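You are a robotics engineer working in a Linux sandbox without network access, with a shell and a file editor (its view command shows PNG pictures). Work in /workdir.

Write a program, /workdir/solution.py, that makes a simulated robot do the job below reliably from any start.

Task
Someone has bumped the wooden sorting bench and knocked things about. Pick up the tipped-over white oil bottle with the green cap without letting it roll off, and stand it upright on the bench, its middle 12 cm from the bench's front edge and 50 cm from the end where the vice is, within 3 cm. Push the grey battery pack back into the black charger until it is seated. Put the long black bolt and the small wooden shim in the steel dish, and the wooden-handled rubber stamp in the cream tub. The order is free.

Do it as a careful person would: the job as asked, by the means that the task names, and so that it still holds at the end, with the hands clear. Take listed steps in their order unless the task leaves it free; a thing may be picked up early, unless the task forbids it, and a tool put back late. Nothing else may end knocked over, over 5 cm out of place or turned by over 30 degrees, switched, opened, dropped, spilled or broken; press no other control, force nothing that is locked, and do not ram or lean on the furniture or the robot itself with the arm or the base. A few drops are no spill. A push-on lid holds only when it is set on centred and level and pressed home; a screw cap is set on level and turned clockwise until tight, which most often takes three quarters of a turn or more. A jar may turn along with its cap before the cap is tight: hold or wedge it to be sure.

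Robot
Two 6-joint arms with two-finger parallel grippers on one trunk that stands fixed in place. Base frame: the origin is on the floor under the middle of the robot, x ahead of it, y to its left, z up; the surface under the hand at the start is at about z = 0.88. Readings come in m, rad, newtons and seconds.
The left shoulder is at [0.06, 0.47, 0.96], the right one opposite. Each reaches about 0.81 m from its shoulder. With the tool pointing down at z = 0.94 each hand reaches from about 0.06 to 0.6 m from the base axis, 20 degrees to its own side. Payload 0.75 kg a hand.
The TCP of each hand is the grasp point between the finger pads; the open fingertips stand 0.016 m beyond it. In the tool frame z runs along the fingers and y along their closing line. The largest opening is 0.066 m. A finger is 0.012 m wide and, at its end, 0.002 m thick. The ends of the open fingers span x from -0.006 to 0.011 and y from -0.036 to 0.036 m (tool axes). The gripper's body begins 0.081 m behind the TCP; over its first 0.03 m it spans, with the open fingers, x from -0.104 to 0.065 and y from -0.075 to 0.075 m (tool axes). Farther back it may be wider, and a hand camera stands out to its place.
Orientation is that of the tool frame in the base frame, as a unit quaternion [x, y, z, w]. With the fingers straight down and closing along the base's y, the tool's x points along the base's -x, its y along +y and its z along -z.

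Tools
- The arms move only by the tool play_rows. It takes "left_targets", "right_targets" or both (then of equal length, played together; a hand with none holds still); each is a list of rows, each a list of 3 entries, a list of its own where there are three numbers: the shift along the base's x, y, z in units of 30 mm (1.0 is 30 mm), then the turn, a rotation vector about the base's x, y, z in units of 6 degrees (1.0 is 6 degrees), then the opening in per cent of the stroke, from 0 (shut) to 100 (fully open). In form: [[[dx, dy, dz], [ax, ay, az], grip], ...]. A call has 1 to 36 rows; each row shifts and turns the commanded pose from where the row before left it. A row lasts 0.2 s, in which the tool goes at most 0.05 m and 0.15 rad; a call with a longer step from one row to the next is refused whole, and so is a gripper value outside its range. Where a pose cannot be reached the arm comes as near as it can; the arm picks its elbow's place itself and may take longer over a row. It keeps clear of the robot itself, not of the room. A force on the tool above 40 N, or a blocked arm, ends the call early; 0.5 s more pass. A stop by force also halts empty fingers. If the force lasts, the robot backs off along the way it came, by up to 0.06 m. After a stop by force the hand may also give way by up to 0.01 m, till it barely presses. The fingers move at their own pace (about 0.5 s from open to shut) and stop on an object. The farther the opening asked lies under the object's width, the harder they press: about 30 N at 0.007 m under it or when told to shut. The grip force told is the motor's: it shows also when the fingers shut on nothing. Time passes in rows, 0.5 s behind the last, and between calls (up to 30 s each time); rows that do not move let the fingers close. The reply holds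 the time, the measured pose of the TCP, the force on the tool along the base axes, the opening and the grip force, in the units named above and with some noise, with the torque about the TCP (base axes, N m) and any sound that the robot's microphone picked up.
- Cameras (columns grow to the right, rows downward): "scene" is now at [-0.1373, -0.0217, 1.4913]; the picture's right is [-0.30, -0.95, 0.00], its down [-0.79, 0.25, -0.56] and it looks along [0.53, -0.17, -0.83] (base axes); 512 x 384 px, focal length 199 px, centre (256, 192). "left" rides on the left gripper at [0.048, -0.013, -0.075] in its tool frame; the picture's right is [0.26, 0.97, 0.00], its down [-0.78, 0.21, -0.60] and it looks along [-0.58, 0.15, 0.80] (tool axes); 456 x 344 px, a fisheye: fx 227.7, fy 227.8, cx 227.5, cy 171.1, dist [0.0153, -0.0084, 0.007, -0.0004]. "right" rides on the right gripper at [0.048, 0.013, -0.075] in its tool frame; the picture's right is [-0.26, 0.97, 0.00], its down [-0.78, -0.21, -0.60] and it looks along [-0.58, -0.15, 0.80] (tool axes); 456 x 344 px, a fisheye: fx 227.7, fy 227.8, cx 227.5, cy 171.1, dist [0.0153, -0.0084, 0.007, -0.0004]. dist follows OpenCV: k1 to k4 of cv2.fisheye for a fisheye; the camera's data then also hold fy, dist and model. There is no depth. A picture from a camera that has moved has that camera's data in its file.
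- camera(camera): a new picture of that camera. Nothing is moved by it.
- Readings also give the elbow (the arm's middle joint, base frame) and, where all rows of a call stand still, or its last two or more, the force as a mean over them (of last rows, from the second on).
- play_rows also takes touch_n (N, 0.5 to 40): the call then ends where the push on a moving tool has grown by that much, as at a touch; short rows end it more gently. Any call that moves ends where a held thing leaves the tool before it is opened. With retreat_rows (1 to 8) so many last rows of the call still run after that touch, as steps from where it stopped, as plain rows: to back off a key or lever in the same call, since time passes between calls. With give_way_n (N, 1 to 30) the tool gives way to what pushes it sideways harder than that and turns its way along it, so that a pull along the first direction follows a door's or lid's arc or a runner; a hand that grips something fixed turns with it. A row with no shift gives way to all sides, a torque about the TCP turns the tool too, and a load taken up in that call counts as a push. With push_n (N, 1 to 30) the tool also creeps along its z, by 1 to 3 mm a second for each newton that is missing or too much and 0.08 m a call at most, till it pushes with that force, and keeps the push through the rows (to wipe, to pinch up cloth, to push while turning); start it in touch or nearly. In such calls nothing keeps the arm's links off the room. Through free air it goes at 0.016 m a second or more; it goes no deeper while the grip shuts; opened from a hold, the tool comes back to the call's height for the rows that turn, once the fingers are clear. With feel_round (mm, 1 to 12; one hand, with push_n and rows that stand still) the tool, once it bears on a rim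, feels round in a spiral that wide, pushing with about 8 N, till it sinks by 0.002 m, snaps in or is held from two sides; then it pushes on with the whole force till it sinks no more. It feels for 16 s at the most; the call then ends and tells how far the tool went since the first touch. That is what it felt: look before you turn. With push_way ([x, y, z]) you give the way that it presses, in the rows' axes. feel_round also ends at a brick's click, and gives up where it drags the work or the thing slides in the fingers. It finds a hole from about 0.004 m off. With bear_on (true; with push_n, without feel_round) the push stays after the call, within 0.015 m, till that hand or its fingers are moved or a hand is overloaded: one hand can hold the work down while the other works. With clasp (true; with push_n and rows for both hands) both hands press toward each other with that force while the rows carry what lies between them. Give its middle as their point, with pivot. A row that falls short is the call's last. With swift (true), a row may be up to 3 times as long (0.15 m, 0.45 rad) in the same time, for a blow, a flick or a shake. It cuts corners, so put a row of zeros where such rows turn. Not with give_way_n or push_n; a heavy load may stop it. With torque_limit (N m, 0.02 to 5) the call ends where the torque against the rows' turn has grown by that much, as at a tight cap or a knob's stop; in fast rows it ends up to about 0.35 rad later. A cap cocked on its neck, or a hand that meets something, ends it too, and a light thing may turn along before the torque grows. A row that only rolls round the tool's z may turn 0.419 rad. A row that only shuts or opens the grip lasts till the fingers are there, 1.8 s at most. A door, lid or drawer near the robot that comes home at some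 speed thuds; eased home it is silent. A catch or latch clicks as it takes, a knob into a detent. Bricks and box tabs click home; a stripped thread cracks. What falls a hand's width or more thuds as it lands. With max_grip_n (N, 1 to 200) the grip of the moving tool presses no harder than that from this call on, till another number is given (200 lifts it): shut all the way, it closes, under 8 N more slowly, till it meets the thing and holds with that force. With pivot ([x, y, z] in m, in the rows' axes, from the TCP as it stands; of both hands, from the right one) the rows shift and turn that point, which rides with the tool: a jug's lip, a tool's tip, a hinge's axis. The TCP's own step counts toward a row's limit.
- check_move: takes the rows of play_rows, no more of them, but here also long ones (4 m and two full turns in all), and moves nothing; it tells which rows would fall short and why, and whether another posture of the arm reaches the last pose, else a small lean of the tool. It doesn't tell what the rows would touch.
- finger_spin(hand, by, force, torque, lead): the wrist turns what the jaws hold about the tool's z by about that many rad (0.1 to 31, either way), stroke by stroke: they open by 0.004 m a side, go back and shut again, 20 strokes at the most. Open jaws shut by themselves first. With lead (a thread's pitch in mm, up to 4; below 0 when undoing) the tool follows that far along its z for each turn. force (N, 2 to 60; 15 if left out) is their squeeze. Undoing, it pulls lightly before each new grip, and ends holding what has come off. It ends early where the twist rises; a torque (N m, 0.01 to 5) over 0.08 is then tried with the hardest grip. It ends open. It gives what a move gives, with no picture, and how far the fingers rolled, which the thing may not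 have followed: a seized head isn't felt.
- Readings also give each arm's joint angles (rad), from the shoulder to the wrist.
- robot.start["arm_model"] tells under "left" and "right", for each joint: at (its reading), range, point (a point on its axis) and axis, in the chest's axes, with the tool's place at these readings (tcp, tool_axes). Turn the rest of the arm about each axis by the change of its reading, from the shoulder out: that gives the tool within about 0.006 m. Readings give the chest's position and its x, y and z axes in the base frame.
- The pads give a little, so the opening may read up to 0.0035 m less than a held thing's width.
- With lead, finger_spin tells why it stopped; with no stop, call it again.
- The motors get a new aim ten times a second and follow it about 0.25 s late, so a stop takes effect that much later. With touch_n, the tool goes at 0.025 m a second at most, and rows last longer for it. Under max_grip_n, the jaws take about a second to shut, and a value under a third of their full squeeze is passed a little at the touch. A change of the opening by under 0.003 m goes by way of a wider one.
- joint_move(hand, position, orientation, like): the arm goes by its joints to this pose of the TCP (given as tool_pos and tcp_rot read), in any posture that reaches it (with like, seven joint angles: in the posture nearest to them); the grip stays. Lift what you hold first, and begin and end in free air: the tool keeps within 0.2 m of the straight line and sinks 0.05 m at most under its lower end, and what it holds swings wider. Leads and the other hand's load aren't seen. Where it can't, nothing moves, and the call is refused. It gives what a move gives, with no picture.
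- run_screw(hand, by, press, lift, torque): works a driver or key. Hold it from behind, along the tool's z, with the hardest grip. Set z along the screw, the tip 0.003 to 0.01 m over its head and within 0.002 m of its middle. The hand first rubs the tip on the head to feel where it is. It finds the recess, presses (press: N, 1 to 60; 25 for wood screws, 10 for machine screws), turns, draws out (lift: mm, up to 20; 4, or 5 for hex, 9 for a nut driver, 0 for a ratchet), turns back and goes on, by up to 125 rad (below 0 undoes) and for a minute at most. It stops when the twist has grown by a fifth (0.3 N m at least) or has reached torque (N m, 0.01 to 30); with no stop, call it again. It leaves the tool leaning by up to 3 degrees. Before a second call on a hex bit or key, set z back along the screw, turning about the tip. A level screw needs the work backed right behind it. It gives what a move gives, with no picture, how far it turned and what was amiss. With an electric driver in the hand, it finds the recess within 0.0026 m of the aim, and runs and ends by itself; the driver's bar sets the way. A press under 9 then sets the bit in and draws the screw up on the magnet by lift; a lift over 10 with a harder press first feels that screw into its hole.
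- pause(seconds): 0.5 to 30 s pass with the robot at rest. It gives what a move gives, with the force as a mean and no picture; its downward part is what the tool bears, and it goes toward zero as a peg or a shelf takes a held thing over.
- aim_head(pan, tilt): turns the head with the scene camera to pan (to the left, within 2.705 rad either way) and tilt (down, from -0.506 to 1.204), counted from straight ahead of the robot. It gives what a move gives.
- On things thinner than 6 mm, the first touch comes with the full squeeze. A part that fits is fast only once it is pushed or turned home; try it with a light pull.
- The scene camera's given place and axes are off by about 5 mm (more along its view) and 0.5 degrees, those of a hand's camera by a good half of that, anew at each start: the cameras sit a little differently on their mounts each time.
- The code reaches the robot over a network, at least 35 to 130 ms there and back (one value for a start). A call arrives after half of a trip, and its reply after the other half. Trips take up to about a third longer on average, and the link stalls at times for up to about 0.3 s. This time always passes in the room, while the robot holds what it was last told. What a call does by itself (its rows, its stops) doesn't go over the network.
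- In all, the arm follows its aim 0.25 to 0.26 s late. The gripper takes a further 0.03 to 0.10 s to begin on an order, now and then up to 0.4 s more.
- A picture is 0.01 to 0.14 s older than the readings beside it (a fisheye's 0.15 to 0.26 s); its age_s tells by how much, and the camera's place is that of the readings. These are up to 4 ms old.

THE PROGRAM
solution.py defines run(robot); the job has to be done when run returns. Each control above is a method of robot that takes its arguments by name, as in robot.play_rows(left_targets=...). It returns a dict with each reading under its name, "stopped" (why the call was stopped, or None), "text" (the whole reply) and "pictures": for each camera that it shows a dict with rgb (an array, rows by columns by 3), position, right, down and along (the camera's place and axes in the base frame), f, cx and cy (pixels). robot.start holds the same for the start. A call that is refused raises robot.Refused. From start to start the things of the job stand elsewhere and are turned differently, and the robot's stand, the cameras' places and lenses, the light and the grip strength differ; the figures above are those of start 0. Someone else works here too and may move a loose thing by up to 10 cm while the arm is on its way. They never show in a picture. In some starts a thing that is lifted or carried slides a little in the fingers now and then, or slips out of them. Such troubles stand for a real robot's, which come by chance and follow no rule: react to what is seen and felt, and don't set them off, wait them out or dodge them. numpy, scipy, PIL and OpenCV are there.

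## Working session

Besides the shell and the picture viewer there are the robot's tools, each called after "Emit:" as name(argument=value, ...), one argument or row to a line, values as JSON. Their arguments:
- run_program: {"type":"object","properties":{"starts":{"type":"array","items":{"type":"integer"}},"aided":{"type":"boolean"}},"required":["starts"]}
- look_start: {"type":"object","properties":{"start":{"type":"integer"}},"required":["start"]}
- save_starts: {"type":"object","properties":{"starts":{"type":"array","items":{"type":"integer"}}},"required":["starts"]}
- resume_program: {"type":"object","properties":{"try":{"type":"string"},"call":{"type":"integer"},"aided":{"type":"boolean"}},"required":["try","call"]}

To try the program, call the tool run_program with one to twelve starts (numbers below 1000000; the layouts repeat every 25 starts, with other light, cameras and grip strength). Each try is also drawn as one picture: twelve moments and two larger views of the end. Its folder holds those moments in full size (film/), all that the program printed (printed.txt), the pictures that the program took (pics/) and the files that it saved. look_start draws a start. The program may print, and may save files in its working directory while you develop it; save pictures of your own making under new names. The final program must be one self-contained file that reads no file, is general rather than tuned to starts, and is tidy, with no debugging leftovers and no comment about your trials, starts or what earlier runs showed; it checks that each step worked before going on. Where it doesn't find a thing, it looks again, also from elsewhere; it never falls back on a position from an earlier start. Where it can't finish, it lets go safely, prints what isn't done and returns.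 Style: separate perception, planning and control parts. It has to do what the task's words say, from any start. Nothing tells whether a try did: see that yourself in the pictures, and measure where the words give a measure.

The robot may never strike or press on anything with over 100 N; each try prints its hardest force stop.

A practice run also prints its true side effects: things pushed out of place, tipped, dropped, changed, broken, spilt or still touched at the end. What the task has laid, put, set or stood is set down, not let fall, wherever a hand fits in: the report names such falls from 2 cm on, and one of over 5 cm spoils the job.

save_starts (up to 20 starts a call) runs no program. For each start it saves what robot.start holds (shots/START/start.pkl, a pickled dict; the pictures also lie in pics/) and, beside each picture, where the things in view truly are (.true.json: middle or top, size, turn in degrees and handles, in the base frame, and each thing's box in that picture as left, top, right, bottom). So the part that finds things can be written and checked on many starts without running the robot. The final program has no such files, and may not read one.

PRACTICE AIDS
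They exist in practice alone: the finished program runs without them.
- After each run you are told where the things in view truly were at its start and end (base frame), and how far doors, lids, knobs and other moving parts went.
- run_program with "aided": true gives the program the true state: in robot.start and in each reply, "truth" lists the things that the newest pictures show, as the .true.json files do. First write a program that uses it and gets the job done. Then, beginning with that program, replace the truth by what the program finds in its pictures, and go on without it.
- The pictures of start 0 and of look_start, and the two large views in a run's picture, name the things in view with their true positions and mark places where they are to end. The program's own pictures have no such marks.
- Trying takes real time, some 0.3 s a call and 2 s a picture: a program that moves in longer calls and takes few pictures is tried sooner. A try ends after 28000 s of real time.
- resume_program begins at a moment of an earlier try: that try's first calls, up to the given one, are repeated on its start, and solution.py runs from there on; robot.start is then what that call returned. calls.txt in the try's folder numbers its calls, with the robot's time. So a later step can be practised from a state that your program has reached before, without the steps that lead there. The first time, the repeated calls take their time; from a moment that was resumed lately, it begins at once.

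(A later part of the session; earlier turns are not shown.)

```bash
cd /workdir && cat src/p2*
```

```text
# ======================================================================================
# Models: the shapes of the things, of the bench's fittings and of the gripper
# ======================================================================================

MM = 0.001
FAR = 0.06
MAX_GAP = 0.066
WOOD, WHITE, GREEN, ORANGE, OLIVE, BLACK, GREY, PLATE, CREAM, STEEL, SLATE, BLUE, OTHER = range(13)


class Solid:
    """A profile swept round a core rectangle: a box, a rounded block, a bowl or a body of revolution.

    The profile runs from the bottom outward and up, as (distance from the core, height, material of the
    surface from there on). The first and the last point are closed by flat faces. All sizes are in mm.
    """

    SPACING = 5 * MM

    def __init__(self, core, profile, at=(0, 0), underside=None):
        self.core, self.at = np.array(core) * MM, np.array([*at, 0]) * MM
        self.profile = np.array([p[:2] for p in profile]) * MM
        self.materials = [profile[0][2] if underside is None else underside] + [p[2] for p in profile]
        self.corner = np.array([-FAR, self.profile[:, 1].min() - FAR])
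        outline = np.vstack([[-1, self.profile[0, 1]], self.profile, [-1, self.profile[-1, 1]]])
        out, up = (np.arange(low, high + FAR, MM) for low, high in zip(self.corner, self.profile.max(0)))
        cells = np.stack(np.meshgrid(out, up), -1)
        nearest, inside = np.full(cells.shape[:2], FAR), np.zeros(cells.shape[:2], bool)
        for a, b in zip(outline, outline[1:]):
            along = np.clip((cells - a) @ (b - a) / ((b - a) @ (b - a)), 0, 1)
            nearest = np.minimum(nearest, length(cells - a - along[..., None] * (b - a)))
            if a[1] != b[1]:
                crossing = a[0] + (cells[..., 1] - a[1]) * (b[0] - a[0]) / (b[1] - a[1])
                inside ^= ((a[1] > cells[..., 1]) != (b[1] > cells[..., 1])) & (cells[..., 0] < crossing)
        self.table = (np.where(inside, -nearest, nearest) - FAR).astype(np.float32)

    def distance(self, points):
        """Signed distance to the surface, up to FAR."""
        dx, dy = (np.abs(points[..., i] - self.at[i]) - self.core[i] for i in (X, Y))
        out = np.hypot(np.maximum(dx, 0), np.maximum(dy, 0)) + np.clip(np.maximum(dx, dy), -FAR + MM, 0)
        return sample(self.table, (np.stack([out, points[..., Z]], -1) - self.corner) / MM) + FAR

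    def _ring(self):
        """Points round the core and the outward direction at each."""
        steps = int(np.clip(self.profile[:, 0].max() / 0.003 + 2, 2, 12))
        corners = self.core * [[1, 1], [-1, 1], [-1, -1], [1, -1], [1, 1]]
        ring = []
        for k, (here, ahead) in enumerate(zip(corners, corners[1:])):
            ring += [[*here, (k + i / steps) * np.pi / 2] for i in range(steps)]
            count = int(np.ceil(length(ahead - here) / self.SPACING))
            ring += [[*(here + (ahead - here) * i / count), (k + 1) * np.pi / 2] for i in range(count)]
        ring = np.array(ring)
        return ring[:, :2], np.c_[np.cos(ring[:, 2]), np.sin(ring[:, 2])]

    def mesh(self):
        """Vertices (levels, ring, 3), and the material of the band above each level."""
        knots = np.vstack([[0, self.profile[0, 1], 0], np.c_[self.profile, np.ones(len(self.profile))],
                           [0, self.profile[-1, 1], 0]])
        levels, materials = [], []
        for a, b, material in zip(knots, knots[1:], self.materials):
            count = int(np.ceil(length((b - a) * [1, 1, self.core.max()]) / self.SPACING))
            levels += list(np.linspace(a, b, count, endpoint=False))
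            materials += [material] * count
        out, up, scale = np.array(levels + [knots[-1]]).T[:, :, None, None]
        core, outward = self._ring()
        flat = scale * core + out * outward
        return np.concatenate([flat, np.broadcast_to(up, flat.shape[:2] + (1,))], -1) + self.at, np.array(materials)


def block(x, y, z):
    """A box between the given bounds, in mm."""
    return Solid([np.ptp(x) / 2 - 1, np.ptp(y) / 2 - 1], [(1, z[0], OTHER), (1, z[1], OTHER)], (np.mean(x), np.mean(y)))


def patch(half, at, height, around, material):
    """A flat rectangle of another material on a top face, in mm."""
    return Solid(np.subtract(half, 1), [(3.5, height - 0.6, around), (1, height, material)], at)


class Shape:
    """Solids that make up one body."""

    def __init__(self, *solids):
        self.solids = solids
        reach = [np.r_[s.core + s.profile[:, 0].max(), 0] for s in solids]
        low = np.min([s.at - r + UP * s.profile[:, 1].min() for s, r in zip(solids, reach)], 0)
        high = np.max([s.at + r + UP * s.profile[:, 1].max() for s, r in zip(solids, reach)], 0)
        self.middle, self.half = (low + high) / 2, (high - low) / 2

    def distance(self, points):
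        return np.min([solid.distance(points) for solid in self.solids], 0)


class Model(Shape):
    """A thing of the job: a shape with the faces and edges by which it is recognised.

    rests are the ways it can lie, as (axis, degrees) from upright; symmetry tells how many times it looks
    the same in a turn about its own z (0: always); marks are flat patches and recesses that only show.
    """

    def __init__(self, *solids, marks=(), rests=((X, 0),), symmetry=1):
        super().__init__(*solids)
        self.symmetry = symmetry
        faces, edges = zip(*[self._features(*solid.mesh()) for solid in solids + tuple(marks)])
        faces, edges = np.vstack(faces), np.vstack(edges)
        faces = faces[(self.distance(faces[:, :3]) > -0.4 * MM) & (faces[:, 6] > 1e-8)]
        for mark in marks:
            faces = faces[(mark.distance(faces[:, :3]) > MM) | (faces[:, 7] == mark.materials[-1])]
        edges = edges[(self.distance(edges[:, :3]) > -0.4 * MM) & (length(edges[:, 3:6]) > 0.3 * MM)]
        self.face_points, self.face_normals, self.face_areas = faces[:, :3], faces[:, 3:6], faces[:, 6]
        self.face_materials = faces[:, 7].astype(int)
        self.edge_points, self.edge_ways = edges[:, :3], edges[:, 3:6]
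        self.edge_normals, self.edge_inward = edges[:, 6:12].reshape(-1, 2, 3), edges[:, 12:18].reshape(-1, 2, 3)
        self.edge_materials = edges[:, 18:].astype(int)
        ridge = (self.edge_normals.prod(1).sum(-1) < 0.6) & ((self.edge_inward[:, 0] * self.edge_normals[:, 1]).sum(-1) < 0)
        self.edge_marked = ridge | (edges[:, 18] != edges[:, 19])
        vertices = np.vstack([solid.mesh()[0].reshape(-1, 3) for solid in solids])
        self.hull = vertices[ConvexHull(vertices).vertices]
        self.points = thinned(vertices, 4 * MM)
        self.rests = [self.resting(turn(axis, np.radians(angle))) for axis, angle in rests]

    def resting(self, R):
        """The pose with these axes that stands on z = 0 with its middle over the origin."""
        return pose(R, [*-(R @ self.middle)[:2], -(self.hull @ R[Z]).min()])

    @staticmethod
    def _features(v, materials):
        ahead = np.roll(v, -1, 1)
        centres = (v[:-1] + v[1:] + ahead[:-1] + ahead[1:]) / 4
        areas = np.cross(ahead[1:] - v[:-1], v[1:] - ahead[:-1]) / 2
        kinds = np.broadcast_to(materials[:, None, None], centres.shape[:2] + (1,))
        face = np.concatenate([centres, unit(areas), length(areas)[..., None], kinds], -1)

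        def edges(a, b, f, g):
            middle = (a + b) / 2
            return np.concatenate([middle, b - a, f[..., 3:6], g[..., 3:6], f[..., :3] - middle, g[..., :3] - middle,
                                   f[..., 7:], g[..., 7:]], -1).reshape(-1, 20)

        return face.reshape(-1, 8), np.vstack([edges(v[1:-1], ahead[1:-1], face[:-1], face[1:]),
                                               edges(v[:-1], v[1:], np.roll(face, 1, 1), face)])


def thinned(points, spacing):
    """The outermost point in each cell of a grid."""
    points = points[np.argsort(-length(points - points.mean(0)))]
    return points[np.unique(np.round(points / spacing).astype(int), axis=0, return_index=True)[1]]


def box_points(a, b, spacing):
    """Points on the faces of the body between two rectangles, each (x from, x to, y from, y to, z) in mm."""
    a, b = np.array(a) * MM, np.array(b) * MM
    points = []
    for x0, x1, y0, y1, z in np.linspace(a, b, int(abs(b[4] - a[4]) / spacing) + 2):
        x, y = grid(np.linspace(x0, x1, int((x1 - x0) / spacing) + 2), np.linspace(y0, y1, int((y1 - y0) / spacing) + 2))
        on_face = np.isin(x, [x0, x1]) | np.isin(y, [y0, y1]) | (z in (a[4], b[4]))
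        points.append(np.c_[x, y, np.full(len(x), z)][on_face])
    return np.vstack(points)


class Gripper:
    """The gripper in its tool frame. A finger's y counts from its pad."""

    FINGER = [(-1, 9, 0, 2.5, 16), (-8, 12.5, 0.5, 9, 0), (-21, 20, 4, 23, -30), (-29, 30, 6, 27, -48),
              (-23, 23, 6.5, 28, -60), (-23, 23, 6.5, 28, -73)]
    BODY = [((-24, 24, -76, 76, -73), (-24, 24, -76, 76, -98)), ((-42, 20, -22, 22, -87), (-42, 20, -22, 22, -133)),
            ((-106, -90, -27, 27, -97), (-116, -42, -27, 27, -120)), ((-116, -42, -27, 27, -120), (-80, -42, -27, 27, -135)),
            ((-25, 25, -28, 28, -133), (-25, 25, -28, 28, -225))]
    CAMERA = ((24, 65, 0, 28, -71), (24, 65, 0, 28, -93))
    PAD = np.array([3, 0, 6]) * MM
    BODY_MARGIN = 5 * MM

    sections = [box_points(a, b, 5 * MM if a[4] > -20 else 9 * MM) for a, b in zip(FINGER, FINGER[1:])]
    body = np.vstack([box_points(a, b, 14 * MM) for a, b in BODY])

    @classmethod
    def fingers(cls, gap):
        """The convex sections of both fingers."""
        return [(section + [0, gap / 2, 0]) * [1, side, 1] for section in cls.sections for side in (1, -1)]

    @classmethod
    def points(cls, kin, gap):
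        """Points on the whole gripper, and the extra room that each should keep."""
        fingers = np.vstack(cls.fingers(gap))
        body = np.vstack([cls.body, box_points(*cls.CAMERA, 10 * MM) * [1, -kin.sign, 1]])
        return np.vstack([fingers, body]), np.r_[np.zeros(len(fingers)), np.full(len(body), cls.BODY_MARGIN)]


def clear_pixels(camera, lens, gap):
    """The pixels of a hand camera that show the room: inside the lens's circle and beside the fingers."""
    mask = np.zeros(camera.size[::-1], np.uint8)
    cv2.circle(mask, tuple(camera.centre.astype(int)), 246, 1, -1)
    mask[[0, -1]] = mask[:, [0, -1]] = 0
    for section in Gripper.fingers(gap):
        pixels = camera.pixels(apply(inverse(lens), section))
        cv2.fillConvexPoly(mask, cv2.convexHull(np.round(pixels).astype(np.int32)), 0)
    return cv2.erode(mask, np.ones((7, 7)))
MODELS = {
    'bottle': Model(Solid((0, 0), [(19, 0, WHITE), (22.8, 2.5, WHITE), (22.8, 65.3, GREEN), (22.8, 75.1, WHITE),
                                   (22.8, 80.2, WHITE), (18, 88.7, WHITE), (8.7, 103.7, WHITE), (8.7, 107.8, GREEN),
                                   (11.7, 110.4, GREEN), (11.7, 126.1, GREEN)]),
                    rests=[(X, 0), (X, 90)], symmetry=0),
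    'stamp': Model(Solid((27.3, 11.2), [(2.5, 0, ORANGE), (2.5, 16, ORANGE), (1, 17.5, ORANGE)]),
                   Solid((0, 0), [(8.6, 17, ORANGE), (6.9, 27, ORANGE), (7.5, 37, ORANGE), (12.4, 49, ORANGE),
                                  (15.6, 58, ORANGE), (15.4, 65, ORANGE), (11.2, 72, ORANGE), (5, 75.8, ORANGE)]),
                   rests=[(X, 0), (X, 88), (Y, 108)], symmetry=2),
    'shim': Model(Solid((58.4, 5.4), [(0.5, 0, OLIVE), (0.5, 19.6, OLIVE)]), rests=[(X, 0), (X, 90)], symmetry=2),
    'bolt': Model(Solid((0, 0), [(6, 0, BLACK), (6, 4.4, BLACK), (2.7, 4.4, BLACK), (2.7, 59.4, BLACK)]),
                  rests=[(X, 93.4)], symmetry=0),
    'battery': Model(Solid((10.9, 9.5), [(2.8, 0, BLACK), (2.8, 24, BLACK)]),
                     Solid((6.9, 4.3), [(11.8, 23.8, BLACK), (15.9, 29.4, BLACK), (17.9, 38.6, GREY), (18.6, 45, GREY),
                                        (17.6, 50.1, GREY), (14, 52.2, PLATE)]),
                     rests=[(X, 0), (X, 180), (X, 75), (Y, 74)], symmetry=2),
    'charger': Model(Solid((32.8, 56), [(5.5, 0, SLATE), (6.5, 42.5, SLATE), (2.3, 47.2, SLATE)]),
                     marks=[patch((28.2, 12.1), (0, -40.3), 47.2, SLATE, BLUE),
                            patch((16, 14.1), (0, 20), 47.2, SLATE, BLACK)],
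                     rests=[(X, 0), (Y, 91), (Y, -91)]),
    'tub': Model(Solid((22.4, 27.4), [(14.1, 0, CREAM), (17.8, 7.5, CREAM), (19.8, 58.5, CREAM), (17.3, 58.5, CREAM),
                                      (15, 3, CREAM)]), symmetry=2),
    'dish': Model(Solid((0, 0), [(60, 0, OTHER), (66, 8, OTHER), (72.5, 38, OTHER), (74.5, 40.5, STEEL),
                                 (70.5, 40.5, STEEL), (63.5, 9, STEEL), (58, 3, STEEL)]), symmetry=0),
}

# What is built on the bench, in mm in the bench frame: x inward from the front edge, y along it from the vice's end.
FITTINGS = [Shape(block(*bounds)) for bounds in [
    ((-10, 138), (-210, -50), (0, 25)),  # foot of the vice
    ((-90, 108), (-200, -60), (-40, 125)),  # vice
    ((460, 620), (-415, 0), (0, 320)),  # drawer cabinet
    ((515, 620), (-1500, -490), (0, 110)),  # cable trunking
    ((480, 520), (-625, -575), (15, 90)),  # the charger's plug
    ((208, 432), (-940, -760), (0, 20)),  # scale
    ((20, 175), (-1090, -965), (0, 20)),  # ink pad
    ((60, 620), (-1500, -1085), (0, 200)),  # motor test rig
    ((610, 680), (-1500, 400), (0, 700)),  # wall
]]
```

```bash
cd /workdir && cat src/p3*
```

```text
# ======================================================================================
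# Perception: pictures, calibration and the bench
# ======================================================================================

BENCH_Z = 0.88
WOOD_RGB = np.array([190, 160, 132], np.float32)

# Each material's colour where the bench shows as WOOD_RGB: mean and spread of log_colour.
COLOURS = []


def log_colour(rgb):
    """Per pixel: log brightness, log red over green and log green over blue."""
    c = np.log(rgb.astype(np.float32) + 8)
    return np.stack([c.mean(-1), c[..., 0] - c[..., 1], c[..., 1] - c[..., 2]], -1)


def wood_colour(rgb):
    """The commonest warm, bright colour among the given pixels, or None if there is little of it."""
    colour = log_colour(rgb)
    warm = (colour[:, 0] > 4.2) & (colour[:, 1] > 0.08) & (colour[:, 2] > 0.08)
    if warm.sum() < 1500:
        return None
    return np.median(rgb[length((colour - np.median(colour[warm], 0)) / [0.4, 0.08, 0.08]) < 1.5], 0)


def wood_mask(levelled):
    """Bare bench in a picture that is levelled to show it as WOOD_RGB."""
    off = log_colour(cv2.GaussianBlur(levelled, (0, 0), 1.0)) - log_colour(WOOD_RGB)
    mask = (length(off[..., 1:]) < 0.10) & (np.abs(off[..., 0]) < 0.5)
    _, labels, stats, _ = cv2.connectedComponentsWithStats((~mask).astype(np.uint8))
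    stain = (stats[labels, cv2.CC_STAT_AREA] < 120) & (off[..., 0] > -0.1)
    return (mask | stain).astype(np.uint8)


class View(Camera):
    """A hand camera's picture, with the posture that it was taken in.

    usual_wood is the colour that this camera has so far shown for the bench; it serves where little is in sight.
    """

    def __init__(self, picture, kin, q, gap, usual_wood):
        super().__init__(picture, kin.camera(q))
        self.kin, self.q, self.gap, self.rgb = kin, q, gap, picture['rgb']
        self.clear = clear_pixels(self, kin.lens(), gap)
        self.wood_rgb = wood_colour(self.rgb[self.clear > 0][::4])
        if self.wood_rgb is None:
            self.wood_rgb = usual_wood
        self.levelled = self.rgb * (WOOD_RGB / self.wood_rgb).astype(np.float32)
        self.wood = cv2.erode(wood_mask(self.levelled) & self.clear, np.ones((5, 5)))

    @property
    def tool(self):
        return self.pose @ inverse(self.kin.lens())

    def likeness(self, pixels, materials):
        return np.stack([np.ones(pixels.shape[:-1]),np.ones(pixels.shape[:-1])],-1)


class Grain:
    """The wood grain of the bench top, seen from above at 1 mm a cell, and where it is known."""

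    CELL, HALF_PATCH, HALF_SPAN = 0.001, 24, 400

    def __init__(self, corner, texture, weight):
        self.corner, self.texture, self.weight = np.array(corner), texture, weight

    @classmethod
    def of(cls, view):
        ahead = view.position[:2] + 0.2 * view.pose[:2, Z]
        corner = np.round(ahead / cls.CELL).astype(int) - cls.HALF_SPAN
        span = 2 * cls.HALF_SPAN
        cells = np.stack(grid(*[np.arange(1.5, span, 4)] * 2), -1).reshape(span // 4, span // 4, 2)
        points = cls.points(cells + corner)
        pixels = cv2.resize(view.project(points).astype(np.float32), (span, span))
        footprint = length(points - view.position) ** 2 / (view.position[Z] - BENCH_Z) / view.focal[0]
        footprint = cv2.resize(footprint.astype(np.float32), (span, span))
        seen = (cv2.remap(view.wood, pixels, None, cv2.INTER_NEAREST) > 0) & (footprint < 0.0035)
        shade = cv2.remap(np.log(view.rgb[..., 1:].mean(-1, dtype=np.float32) + 5), pixels, None, cv2.INTER_LINEAR)
        mask = seen.astype(np.float32)
        fine, coarse = (cv2.GaussianBlur(shade * mask, (0, 0), s) / (cv2.GaussianBlur(mask, (0, 0), s) + 1e-4)
                        for s in (1.0, 5.0))
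        j, i, width, height = cv2.boundingRect(seen.astype(np.uint8))
        window = np.s_[i:i + height, j:j + width]
        weight = mask / np.maximum(footprint / cls.CELL, 1) ** 3
        return cls(corner + [i, j], (np.clip(fine - coarse, -0.06, 0.06) * mask)[window].copy(), weight[window].copy())

    @classmethod
    def merged(cls, grains):
        low = np.min([g.corner for g in grains], 0)
        size = np.max([g.corner + g.texture.shape for g in grains], 0) - low
        texture, weight = np.zeros((2, *size), np.float32)
        for g in grains:
            (i, j), (h, w) = g.corner - low, g.texture.shape
            texture[i:i + h, j:j + w] += g.texture * g.weight
            weight[i:i + h, j:j + w] += g.weight
        return cls(low, texture / (weight + 1e-6), weight)

    @classmethod
    def points(cls, cells):
        return np.concatenate([cells * cls.CELL, np.full(cells.shape[:-1] + (1,), BENCH_Z)], -1)

    def cut(self, layer, corner, shape):
        """The part of a layer that starts at another corner; zero where it is unknown."""
        shift = np.c_[np.eye(2), (self.corner - corner)[::-1]]
        return cv2.warpAffine(layer, shift, tuple(shape[::-1]), flags=cv2.INTER_NEAREST)

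    def overlap(self, other):
        if not self.texture.size or not other.texture.size:
            return np.zeros(self.texture.shape, bool)
        return (self.weight > 0) & (other.cut(other.weight, self.corner, self.weight.shape) > 0)

    def match(self, other, reach):
        """Places of the same patches of grain in this map and in the other, sought within reach cells."""
        none, h = (np.zeros((0, 3)),) * 2, self.HALF_PATCH
        both = self.overlap(other)
        if both.sum() < 8 * h * h:
            return none
        filled = cv2.blur(both.astype(np.float32), (2 * h, 2 * h))[h:-h:h, h:-h:h] > 0.8
        middles = np.argwhere(filled) * h + h
        theirs = other.cut(other.texture, self.corner - reach, np.add(both.shape, 2 * reach))
        pairs = []
        for i, j in middles[::len(middles) // 60 + 1]:
            score = cv2.matchTemplate(theirs[i - h:i + h + 2 * reach, j - h:j + h + 2 * reach],
                                      self.texture[i - h:i + h, j - h:j + h], cv2.TM_CCOEFF_NORMED)
            _, best, _, (b, a) = cv2.minMaxLoc(score)
            if best > 0.55 and 0 < min(a, b) and max(a, b) < 2 * reach:
                pairs.append([i, j, i + a - reach + peak(score[a - 1:a + 2, b]),
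                              j + b - reach + peak(score[a, b - 1:b + 2])])
        if len(pairs) < 5:
            return none
        pairs = np.array(pairs) - 0.5
        _, agree = cv2.estimateAffine2D(pairs[:, :2].copy(), pairs[:, 2:].copy(),
                                        ransacReprojThreshold=3.5 if reach > 12 else 1.5)
        if agree is None or agree.sum() < max(5, 0.4 * len(pairs)):
            return none
        pairs = pairs[agree[:, 0] > 0]
        return self.points(pairs[:, :2] + self.corner), self.points(pairs[:, 2:] + self.corner)


def peak(three):
    """Where a parabola through three neighbouring values peaks, counted from the middle one."""
    return 0.5 * (three[2] - three[0]) / (2 * three[1] - three[0] - three[2] + 1e-12)


def on_bench(place, rays):
    """Where rays of a camera meet the bench, and how those points move when the camera is nudged."""
    way = rays @ place[:3, :3].T
    arm = way * ((BENCH_Z - place[Z, 3]) / way[:, Z:])
    along = np.eye(3)[:2] - (way[:, :2] / way[:, Z:])[:, :, None] * UP
    return (place[:3, 3] + arm)[:, :2], np.concatenate([along, np.cross(arm[:, None], along)], -1)


class Calibration:
    """Finds both arms' errors, and each picture's true pose, from the grain that pictures share."""

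    PLAY = np.array([0.0005] * 3 + [0.002] * 3)
    MATCH_SPREAD = 0.0005

    def __init__(self, kinematics):
        self.kinematics = list(kinematics)
        self.map = None

    def solve(self, views):
        """Adjust everything together; returns the share of each arm's views that are tied to others."""
        for reach in (36, 14, 5):
            grains = [Grain.of(view) for view in views]
            links = self._links(views, grains, reach)
            for tolerance in np.geomspace(max(reach / 2, 2), 2, 8):
                self._step(views, links, tolerance)
        tied = {i for link in links for i in link[:2]}
        if tied:
            self.map = Grain.merged([Grain.of(views[i]) for i in tied])
        return min(np.mean([i in tied for i, view in enumerate(views) if view.kin is kin]) for kin in self.kinematics)

    @staticmethod
    def _links(views, grains, reach):
        shared = np.zeros((len(views),) * 2)
        for i, j in itertools.combinations(range(len(views)), 2):
            shared[i, j] = shared[j, i] = grains[i].overlap(grains[j]).sum()
        links = []
        for i, j in sorted({(min(i, j), max(i, j)) for i in range(len(views)) for j in np.argsort(-shared[i])[:6]}):
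            here, there = grains[i].match(grains[j], reach) if i != j else ((), ())
            if len(here):
                links.append((i, j, views[i].local(here), views[j].local(there)))
        return links

    def _step(self, views, links, tolerance):
        """One robust Gauss-Newton step on the views' poses and the arms' errors."""
        count = 6 * len(views) + 18 * len(self.kinematics)
        normal, gradient = np.zeros((count, count)), np.zeros(count)

        def add(columns, slope, miss):
            normal[np.ix_(columns, columns)] += slope.T @ slope
            gradient[columns] += slope.T @ miss

        for i, j, rays_i, rays_j in links:
            (a, slope_a), (b, slope_b) = on_bench(views[i].pose, rays_i), on_bench(views[j].pose, rays_j)
            weight = self._weight(a - b, tolerance)
            add(np.r_[6 * i:6 * i + 6, 6 * j:6 * j + 6],
                (np.concatenate([slope_a, -slope_b], -1) * weight[..., None]).reshape(-1, 12), ((a - b) * weight).ravel())
        blocks = [6 * len(views) + 18 * k + np.arange(18) for k in range(len(self.kinematics))]
        for kin, block in zip(self.kinematics, blocks):
            own = [i for i, view in enumerate(views) if view.kin is kin]
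            q = np.array([views[i].q for i in own])
            expected = kin.camera(q)
            slopes = np.stack([difference(kin.camera(q, kin.error + 1e-5 * e), expected) for e in np.eye(18)], -1) / 1e-5
            for i, place, slope in zip(own, expected, slopes):
                add(np.r_[6 * i:6 * i + 6, block], np.c_[np.eye(6), -slope] / self.PLAY[:, None],
                    difference(views[i].pose, place) / self.PLAY)
            add(block, np.diag(1 / kin.ERROR_SPREAD), kin.error / kin.ERROR_SPREAD)
        step = -np.linalg.solve(normal, gradient)
        for i, view in enumerate(views):
            view.pose = nudged(view.pose, step[6 * i:6 * i + 6])
        for kin, block in zip(self.kinematics, blocks):
            kin.error = kin.error + step[block]

    def _weight(self, miss, tolerance):
        return 1 / np.hypot(self.MATCH_SPREAD, length(miss) / tolerance)[:, None]

    def register(self, view):
        """Correct a later picture's pose against the grain of the first ones."""
        expected = view.pose
        here, there = Grain.of(view).match(self.map, 10)
        rays, stiffness = view.local(here), np.diag(1 / (2 * self.PLAY) ** 2)
        for tolerance in (8, 4, 2, 2) if len(here) else ():
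            spots, slope = on_bench(view.pose, rays)
            weight = self._weight(spots - there[:, :2], tolerance)
            slope, miss = (slope * weight[..., None]).reshape(-1, 6), ((spots - there[:, :2]) * weight).ravel()
            view.pose = nudged(view.pose, -np.linalg.solve(slope.T @ slope + stiffness, slope.T @ miss
                                                           + stiffness @ difference(view.pose, expected)))
        return len(here)


def rough_bench(picture):
    """The bench frame from the head camera: at the front corner by the vice, x inward; None if not seen."""
    x, y = np.arange(0.05, 1.1, 0.005), np.arange(-1.0, 1.0, 0.005)
    points = np.stack(np.broadcast_arrays(x[:, None], y, BENCH_Z), -1)
    rgb = sample(picture['rgb'], Camera(picture, given_pose(picture)).project(points))
    wood_rgb = wood_colour(rgb.reshape(-1, 3))
    if wood_rgb is None:
        return None
    wood = cv2.morphologyEx(wood_mask(rgb * (WOOD_RGB / wood_rgb)), cv2.MORPH_OPEN, np.ones((3, 3)))
    _, labels, stats, _ = cv2.connectedComponentsWithStats(wood)
    top = labels == 1 + np.argmax(stats[1:, cv2.CC_STAT_AREA])
    front = np.median(x[top.argmax(0)[top.any(0)]])
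    rows = top[(x > front + 0.18) & (x < front + 0.42) & top.any(1)]
    if len(rows) < 10:
        return None
    return pose(p=[front, np.median(y[::-1][rows[:, ::-1].argmax(1)]), BENCH_Z])


def edge_points(views, bench, starts, outward):
    """Where the wood ends along scan lines across an edge (bench frame), as seen from the bench's side of it."""
    steps = np.arange(-0.07, 0.07, 0.001)
    lines = starts[:, None] + steps[:, None] * outward
    found = []
    for view in views:
        pixels = view.project(apply(bench, lines))
        wood, clear = sample(view.wood, pixels) > 0, sample(view.clear, pixels) > 0
        eye = apply(inverse(bench), view.position)
        for line, on, visible in zip(lines, wood, clear):
            last = len(on) - 1 - on[::-1].argmax()
            if 10 < last < len(on) - 25 and on[last - 10:last].all() and visible[last:last + 25].all():
                spot = line[last]
                if (spot - eye) @ outward > 0.005 and length(spot - eye) < 0.55:
                    found.append(spot + outward * 2.5 * length(spot - eye) / view.focal[0])
    return np.array(found).reshape(-1, 3)


def measure_bench(views, bench):
    """The bench frame from calibrated hand pictures; None where they don't show both edges."""
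    along = np.arange(-1.0, -0.24, 0.01)
    front = edge_points(views, bench, along[:, None] * [0, 1, 0], np.array([-1.0, 0, 0]))
    across = np.arange(0.18, 0.44, 0.01)
    end = edge_points(views, bench, across[:, None] * [1, 0, 0], np.array([0, 1.0, 0]))
    if len(front) < 20 or len(end) < 6:
        return None
    slopes, offsets = grid(np.arange(-0.06, 0.061, 0.004), np.arange(-0.07, 0.07, 0.002))
    close = np.abs(front[:, X] - slopes[:, None] * (front[:, Y] + 0.6) - offsets[:, None]) < 0.004
    front = front[close[close.sum(1).argmax()]]
    slope, offset = np.polyfit(front[:, Y], front[:, X], 1)
    side = np.median(end[:, Y] + slope * end[:, X])
    return bench @ pose(turn(Z, -slope), [offset + slope * side, side - slope * offset, 0])
# ======================================================================================
# Perception: finding the things
# ======================================================================================


def unhidden(points, eye, bodies):
    """Which points the eye sees past the given (shape, pose) bodies."""
    ways, seen = unit(eye - points), np.ones(len(points), bool)
    for shape, place in bodies:
        middle, radius = apply(place, shape.middle), length(shape.half)
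        along = ((middle - points) * ways).sum(-1)
        near = np.flatnonzero(seen & (along > -radius) & (length(points + along[:, None] * ways - middle) < radius))
        if len(near):
            steps = along[near, None] + np.arange(-radius, radius, max(2.5 * MM, radius / 30))
            sight = points[near, None] + steps[..., None] * ways[near, None]
            seen[near] = ((shape.distance(apply(inverse(place), sight)) > -0.4 * MM) | (steps < 2 * MM)).all(1)
    return seen


def shown(view, points, bodies):
    visible = (sample(view.clear, view.project(points)) > 0) & (points[:, Z] > BENCH_Z - 2 * MM)
    visible[visible] = unhidden(points[visible], view.position, bodies)
    return visible


@dataclass
class Outline:
    """Pieces of a model's edges in one view: where, which way across them, and the materials before and behind."""
    points: np.ndarray
    across: np.ndarray
    pixels: np.ndarray
    materials: np.ndarray

    @classmethod
    def of(cls, model, place, view, others):
        sight = unit(apply(inverse(place), view.position) - model.edge_points)
        facing = np.einsum('eij,ej->ei', model.edge_normals, sight)
        rim = (facing[:, 0] > 0) != (facing[:, 1] > 0)
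        pick = np.flatnonzero(rim | (model.edge_marked & (facing.min(1) > 0.2)))
        rim, sight, facing, materials = rim[pick], sight[pick], facing[pick], model.edge_materials[pick]
        across = np.cross(model.edge_ways[pick], sight)
        outward = np.where(rim[:, None], model.edge_normals[pick].sum(1), np.diff(model.edge_inward[pick], axis=1)[:, 0])
        across *= np.sign((across * outward).sum(-1))[:, None]
        materials[rim, 0], materials[rim, 1] = materials[rim, facing[rim].argmax(1)], OTHER
        points = apply(place, model.edge_points[pick])
        pixels = length(across) / length(points - view.position) * view.focal[0]
        keep = shown(view, points, [(model, place)] + others) & (pixels > 0.2)
        return cls(points[keep], unit(across[keep]) @ place[:3, :3].T, np.minimum(pixels[keep], 5), materials[keep])

    def measure(self, view, reach):
        """How far across each piece the picture's edge lies, how marked it is (0 to 1), and a pixel's size."""
        pixel = length(self.points - view.position) / view.focal[0]
        half = int(np.clip(reach / pixel.mean(), 2, 24)) + 4
        steps = np.arange(-half, half + 1)
        spots = view.project(self.points[:, None] + (steps * pixel[:, None])[..., None] * self.across[:, None])
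        rgb = sample(view.levelled, spots)
        contrast = length(rgb[:, 2:] - rgb[:, :-2])[:, 2:-2]
        sharp = contrast / (contrast + 10 + 0.08 * length(rgb[:, 3:-3]))
        likeness = view.likeness(spots, self.materials)
        change = likeness[..., 0] - likeness[..., 1]
        before, behind = change[:, :-6] + change[:, 1:-5], change[:, 5:-1] + change[:, 6:]
        same = (self.materials[:, :1] == self.materials[:, 1:]) | (self.materials[:, :1] == OTHER)
        fitting = np.where(same, 0.4, 0.2 * likeness[:, 1:-5, 0] + 0.8 * np.clip((before - behind) / 2, 0, 1))
        clear = sample(view.clear, spots) > 0
        crest = (contrast[:, 1:-1] >= contrast[:, :-2]) & (contrast[:, 1:-1] > contrast[:, 2:])
        marked = (sharp * (0.05 + fitting) * clear[:, :-6] * clear[:, 6:])[:, 1:-1] * crest
        best = np.argmax(marked * np.exp(-0.5 * (steps[4:-4] / (half - 3)) ** 2), 1)
        rows = np.arange(len(best))
        fine = np.clip(peak(contrast[rows, best + np.arange(3)[:, None]]), -0.5, 0.5)
        return (steps[4:-4][best] + fine) * pixel, marked[rows, best], pixel


def refine(model, place, views, others, stiffness, reaches):
    """Move a model onto its edges in the views. stiffness (6 x 6) ties its middle and axes to the given pose."""
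    centred = pose(p=model.middle)
    first = place = place @ centred
    for reach in reaches:
        slopes, misses, spreads, weights = [], [], [], []
        for view in views:
            outline = Outline.of(model, place @ inverse(centred), view, others)
            if len(outline.points) > 3:
                miss, marked, pixel = outline.measure(view, reach)
                weight = np.minimum(marked / 0.35, 1) ** 2 * outline.pixels
                slopes.append(np.c_[outline.across, np.cross(outline.points - place[:3, 3], outline.across)])
                misses.append(miss), spreads.append(0.5 * pixel + 0.25 * MM)
                weights.append(weight * min(0.1, 25 / outline.pixels.sum()))
        if not slopes:
            break
        slope, miss, spread, weight = map(np.concatenate, (slopes, misses, spreads, weights))
        step, offset = np.zeros(6), difference(place, first)
        for tolerance in np.linspace(reach / 2, reach / 8, 4):
            trust = weight / spread ** 2 / (1 + ((miss - slope @ step) / np.maximum(tolerance, spread)) ** 2) ** 2
            step = np.linalg.solve((slope.T * trust) @ slope + stiffness, (slope.T * trust) @ miss - stiffness @ offset)
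        place = nudged(place, step)
    return place @ inverse(centred)


def visible_faces(model, place, view, others, most=250):
    """Pixels, materials and sizes in pixels of the model's faces that the view shows."""
    sight = apply(inverse(place), view.position) - model.face_points
    size = model.face_areas * (model.face_normals * sight).sum(-1) / length(sight) ** 3 * view.focal[0] ** 2
    pick = np.flatnonzero((size > 0) & (model.face_materials != OTHER))
    stride = len(pick) // most + 1
    pick = pick[::stride]
    points = apply(place, model.face_points[pick])
    keep = shown(view, points, [(model, place)] + others)
    return view.project(points[keep]), model.face_materials[pick[keep]], size[pick[keep]] * stride, \
        size[pick[keep]].sum() / (size[pick].sum() + 1e-9)
```

```bash
cd /workdir && cat src/p4* src/p5*
```

```text
# ======================================================================================
# Planning
# ======================================================================================

LONGEST_REACH = 0.6


class World:
    """The bench and where its things were last seen."""

    def __init__(self, bench):
        self.bench = bench
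        self.poses = {}

    def bodies(self, without=()):
        return [(shape, self.bench) for shape in FITTINGS] + \
               [(MODELS[name], place) for name, place in self.poses.items() if name not in without]

    def middle(self, name):
        return apply(self.poses[name], MODELS[name].middle)

    def distance(self, points, without=(), within=0.035):
        """From each point to the nearest body; FAR where that is not within the given range."""
        flat = np.ascontiguousarray(points.reshape(-1, 3).T, np.float32)
        nearest = np.full(flat.shape[1], FAR, np.float32)
        for shape, place in self.bodies(without):
            middle, half = apply(place, shape.middle), np.abs(place[:3, :3]) @ shape.half + within
            near = np.flatnonzero(flat[Z] < middle[Z] + half[Z])
            for axis in (Y, X):
                near = near[np.abs(flat[axis, near] - middle[axis]) < half[axis]]
            if len(near):
                nearest[near] = np.minimum(nearest[near], shape.distance(apply(inverse(place), flat[:, near].T)))
        return nearest.reshape(points.shape[:-1])

    def room(self, kin, q, gap, load=None, without=(), floor=0.0):
        """The least free space round the arm in each posture.

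        load is a carried thing's points in the tool frame. The bench counts as lying floor higher than it does
        for the fingers and the load, and at its true height for the rest.
        """
        q = np.atleast_2d(q)
        if len(q) > 200:
            return np.concatenate([self.room(kin, part, gap, load, without, floor)
                                   for part in np.array_split(q, len(q) // 200 + 1)])
        points, extra = Gripper.points(kin, gap)
        if load is not None:
            points, extra = np.vstack([points, load]), np.r_[extra, np.zeros(len(load))]
        points = apply(kin.tool(q), points)
        above = points[..., Z] - BENCH_Z - np.where(extra > 0, max(floor, 0), floor)
        hand = (np.minimum(self.distance(points, without), above) - extra).min(1)
        centres, radii = kin.spine(q)
        return np.minimum(hand, (self.distance(centres, without, FAR) - radii).min(1))


def raised(kin, q, heights):
    """The postures with the tool lifted by the given heights, and drawn in as far as the reach demands."""
    return kin.joints(shifted(kin.tool(q), np.asarray(heights)[..., None] * UP), LONGEST_REACH)


def route(world, kin, start, end, gap, load=None, without=(), floor=0.0, margin=0.02):
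    """A path that rises, crosses just high enough to keep the margin, and sinks; and its least free space."""
    count = int(np.clip(np.abs(end - start).max() / 0.06, 3, 24))
    line, heights = np.linspace(start, end, count), np.r_[np.arange(0, 0.1, 0.0125), np.arange(0.1, 0.27, 0.025)]
    need, best = np.zeros(count), np.full(count, -1.0)
    for height in heights:
        tight = np.flatnonzero(best < margin)
        if len(tight):
            q = raised(kin, line[tight], height)
            room = np.where(kin.freedom(q) > -0.08, world.room(kin, np.nan_to_num(q), gap, load, without, floor), -1)
            better = room > best[tight] + 0.001
            need[tight[better]], best[tight[better]] = height, room[better]
    need = np.maximum(need, np.maximum(np.r_[need[1:], 0], np.r_[0, need[:-1]]))
    need = np.minimum(np.maximum.accumulate(need), np.maximum.accumulate(need[::-1])[::-1])
    path = np.vstack([raised(kin, start, np.linspace(0, need[0], 5)[1:-1]), raised(kin, line, need),
                      raised(kin, end, np.linspace(need[-1], 0, 5)[1:-1]), end])
    if np.isnan(path).any() or kin.freedom(path).min() < min(-0.08, kin.freedom(start)):
        return line, -1.0
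    return path, world.room(kin, path[3:-4], gap, load, without, floor).min()


def seen_share(world, kin, lens, q, points, gap, without):
    """For each posture and point, whether the hand's camera would show it."""
    eyes = kin.camera(q)
    shown = sample(clear_pixels(lens, kin.lens(), gap), lens.pixels(apply(inverse(eyes), points))) > 0
    ways = unit(eyes[:, None, :3, 3] - points)
    sight = points[:, None] + ways[:, :, None] * np.arange(0.01, 0.14, 0.012)[:, None]
    return shown & (world.distance(sight, without, 0.0).min(-1) > 0)


def lookouts(world, arm, name, count, floor, rng):
    """Postures from which the hand's camera sees a thing well, each from another side."""
    kin, middle = arm.kin, world.middle(name)
    points = apply(world.poses[name], thinned(MODELS[name].hull, 0.025))
    nearest = 0.11 + 1.1 * length(MODELS[name].half[:2] if name in ('dish', 'charger') else MODELS[name].half / 2)
    heading, tilt, roll, ahead, far = rng.uniform([-1.3, -0.4, -0.5, 0.15, nearest], [1.3, 0.9, 0.5, 0.45, 0.3], (2500, 5)).T
    R = attitude(kin.bearing(middle) + heading, tilt, roll)
    sight = far[:, None] * unit(np.c_[-ahead, 0.15 * ahead * kin.sign, np.ones(len(far))])
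    q = kin.joints(pose(R, middle - (R @ (kin.lens()[:3, 3] + sight)[..., None])[..., 0]))
    q = q[kin.freedom(q) > 0.03]
    q = q[kin.tool(q)[:, Z, 3] > BENCH_Z + floor + 0.03][:300]
    q = q[world.room(kin, q, MAX_GAP, floor=floor - 0.02) > 0.02] if len(q) else q
    if not len(q):
        return []
    eyes = kin.camera(q)[:, :3, 3] - middle
    value = seen_share(world, kin, arm.lens, q, points, MAX_GAP, [name]).mean(1) ** 2 / length(eyes)
    value = value * np.minimum(1, unit(eyes)[:, Z] / 0.7)
    chosen = [arm.q]
    for _ in range(count):
        best = np.argmax(value * np.exp(-0.1 * np.abs(q - chosen[-1]).max(1)))
        chosen.append(q[best])
        value = value * (1 - 0.9 * np.exp(-(length(unit(eyes) - unit(eyes[best])) / 0.5) ** 2))
    return chosen[1:]


def survey_postures(world, arm, count, rng):
    """Postures high over one arm's half of the bench that show it and its edges, and that calibrate the arm."""
    kin, bench = arm.kin, world.bench
    first, last = (-0.62, -0.05) if kin.side == 'left' else (-0.95, -0.35)
    spots = apply(bench, rng.uniform([-0.02, first, 0.18], [0.28, last, 0.25], (1500, 3)))
    heading, tilt, roll = rng.uniform([-1.3, -0.6, -0.25], [1.3, 0.6, 0.25], (len(spots), 3)).T
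    q = kin.joints(pose(attitude(kin.bearing(spots) + heading, tilt, roll), spots))
    q = q[kin.freedom(q) > 0.08][:400]
    q = q[world.room(kin, q, MAX_GAP, floor=0.12) > 0.025]
    eyes = kin.camera(q)
    clear = clear_pixels(arm.lens, kin.lens(), MAX_GAP)

    def quality(x, y, z=0.0):
        local = apply(inverse(eyes), apply(bench, np.stack(np.broadcast_arrays(x, y, z), -1)))
        far = length(local)
        return sample(clear, arm.lens.pixels(local)) * np.minimum(1, (0.3 / far) ** 2) * (far < 0.55)

    inside = apply(inverse(bench), eyes[:, :3, 3])
    along, across = np.arange(first, min(last, -0.24), 0.04), np.arange(0.2, 0.44, 0.03)
    top = quality(*grid(np.arange(0.02, 0.48, 0.04), np.arange(first - 0.06, min(last + 0.1, -0.12), 0.04)), 0.02)
    front = np.minimum(quality(-0.03, along), quality(0.06, along)) * (inside[:, [X]] > 0.07)
    end = np.minimum(quality(across, -0.04), quality(across, 0.05)) * (inside[:, [Y]] < -0.04)
    seen = np.c_[top, front, end]
    worth = np.concatenate([np.full(part.shape[1], share / part.shape[1])
                            for part, share in ((top, 1.0), (front, 0.15), (end, 0.15))])
    slopes = np.stack([difference(kin.camera(q, kin.error + 1e-3 * e), eyes) for e in np.diag(kin.ERROR_SPREAD)], -1)
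    slopes = slopes / 1e-3 / Calibration.PLAY[:, None]
    gains = np.swapaxes(slopes, 1, 2) @ slopes
    known, novel, chosen = np.eye(18), np.ones(len(q)), []
    for _ in range(count):
        learnt = np.linalg.slogdet(known + gains)[1] - np.linalg.slogdet(known)[1]
        best = np.argmax((seen @ worth + 0.02 * learnt) * novel)
        chosen.append(q[best])
        worth, known = worth * (1 - 0.45 * seen[best]), known + gains[best]
        novel[length(inside - inside[best]) < 0.05] *= 0.5
    return sorted(chosen, key=lambda posture: -kin.sign * posture[0])
# ======================================================================================
# Control
# ======================================================================================


class Arm:
    """Moves one arm along paths of joint readings, and takes its pictures.

    Friction leaves each joint a dead band round its aim. The arm keeps an estimate of that aim,
    leads each joint by half the band in the way that it is to turn, and corrects from the readings.
    """

    ROW_SHIFT, ROW_TURN, ROWS_PER_CALL = 0.03, np.radians(6), 36

    def __init__(self, robot, side):
        self.robot, self.side = robot, side
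        self.kin = Kinematics(side, robot.start)
        self.lens = Camera(robot.start['pictures'][side], np.eye(4))
        self.wood_rgb = WOOD_RGB
        self.opening = MAX_GAP
        self.correction = np.zeros(6)
        self._note(robot.start)
        self.aim = self.q.copy()

    def _note(self, reply):
        self.reply = reply
        self.q = self.kin.read(reply)
        self.gap = reply[self.side + '_finger_gap']

    @property
    def tool(self):
        return nudged(self.kin.tool(self.q), self.correction)

    def _band(self, q):
        out = length(self.kin.links(q)[1][..., :2])
        return np.radians([0.2, 0.45 + 1.3 * out, 0.25, 0.15, 0.15, 0.15])

    def play(self, steps, **options):
        """Play steps of the commanded pose; returns why the robot stopped, or None."""
        grip = float(np.clip(100 * self.opening / MAX_GAP, 0, 100))
        rows = [[(s[:3] / self.ROW_SHIFT).tolist(), (s[3:] / self.ROW_TURN).tolist(), grip] for s in steps]
        for i in range(0, len(rows), self.ROWS_PER_CALL):
            self._note(self.robot.play_rows(**{self.side + '_targets': rows[i:i + self.ROWS_PER_CALL]}, **options))
            if self.reply['stopped']:
                break
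        return self.reply['stopped']

    def _timed(self, path, pace):
        """The path cut into rows that start and end gently and go at most pace each."""
        places = self.kin.nominal(path)
        steps = difference(places[1:], places[:-1])
        cost = np.maximum(length(steps[:, :3]), 0.3 * length(steps[:, 3:]))
        way = np.r_[0, np.cumsum(cost + 1e-9)]
        count = int(way[-1] / pace) + 1
        speed = np.minimum(np.minimum(np.arange(count + 2), np.arange(count + 2)[::-1]) + 1, 2) if count > 2 \
            else np.ones(count)
        marks = np.r_[0, np.cumsum(speed)] / speed.sum() * way[-1]
        return np.stack([np.interp(marks, way, joint) for joint in path.T], -1)

    def follow(self, path, pace=0.03, contact=False, **options):
        """Go along a path of joint readings. With contact the arm is expected to be held up on the way."""
        before = self.q
        path = self._timed(np.vstack([before, path]), pace)
        lead = np.clip((self.aim - before) / self._band(before), -1, 1)
        aims = [self.aim]
        for a, b in zip(path, path[1:]):
            lead = np.clip(lead + (b - a) / 0.001, -1, 1)
            goal = b + lead * self._band(b)
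            step = difference(self.kin.nominal(goal), self.kin.nominal(aims[-1]))
            parts = int(max(length(step[:3]) / 0.045, length(step[3:]) / 0.135)) + 1
            aims += list(np.linspace(aims[-1], goal, parts + 1)[1:])
        places = self.kin.nominal(np.array(aims + aims[-1:]))
        stopped = self.play(difference(places[1:], places[:-1]), **options)
        self.aim, band = aims[-1], self._band(self.q)
        if stopped:
            self.aim = self.q.copy()
        elif not contact:
            went = (np.abs(lead) > 0.99) & ((np.abs(self.q - before) > 0.002) | (np.ptp(path, axis=0) > 0.03))
            self.aim = np.where(went, self.q + lead * band, np.clip(self.aim, self.q - band, self.q + band))
        return stopped

    def set_opening(self, opening, **options):
        self.opening = opening
        self.play(np.zeros((1, 6)), **options)

    def picture(self):
        picture = self.robot.camera(camera=self.side)['pictures'][self.side]
        view = View(picture, self.kin, self.q, self.gap, self.wood_rgb)
        self.wood_rgb = 0.7 * self.wood_rgb + 0.3 * view.wood_rgb
        return view
```

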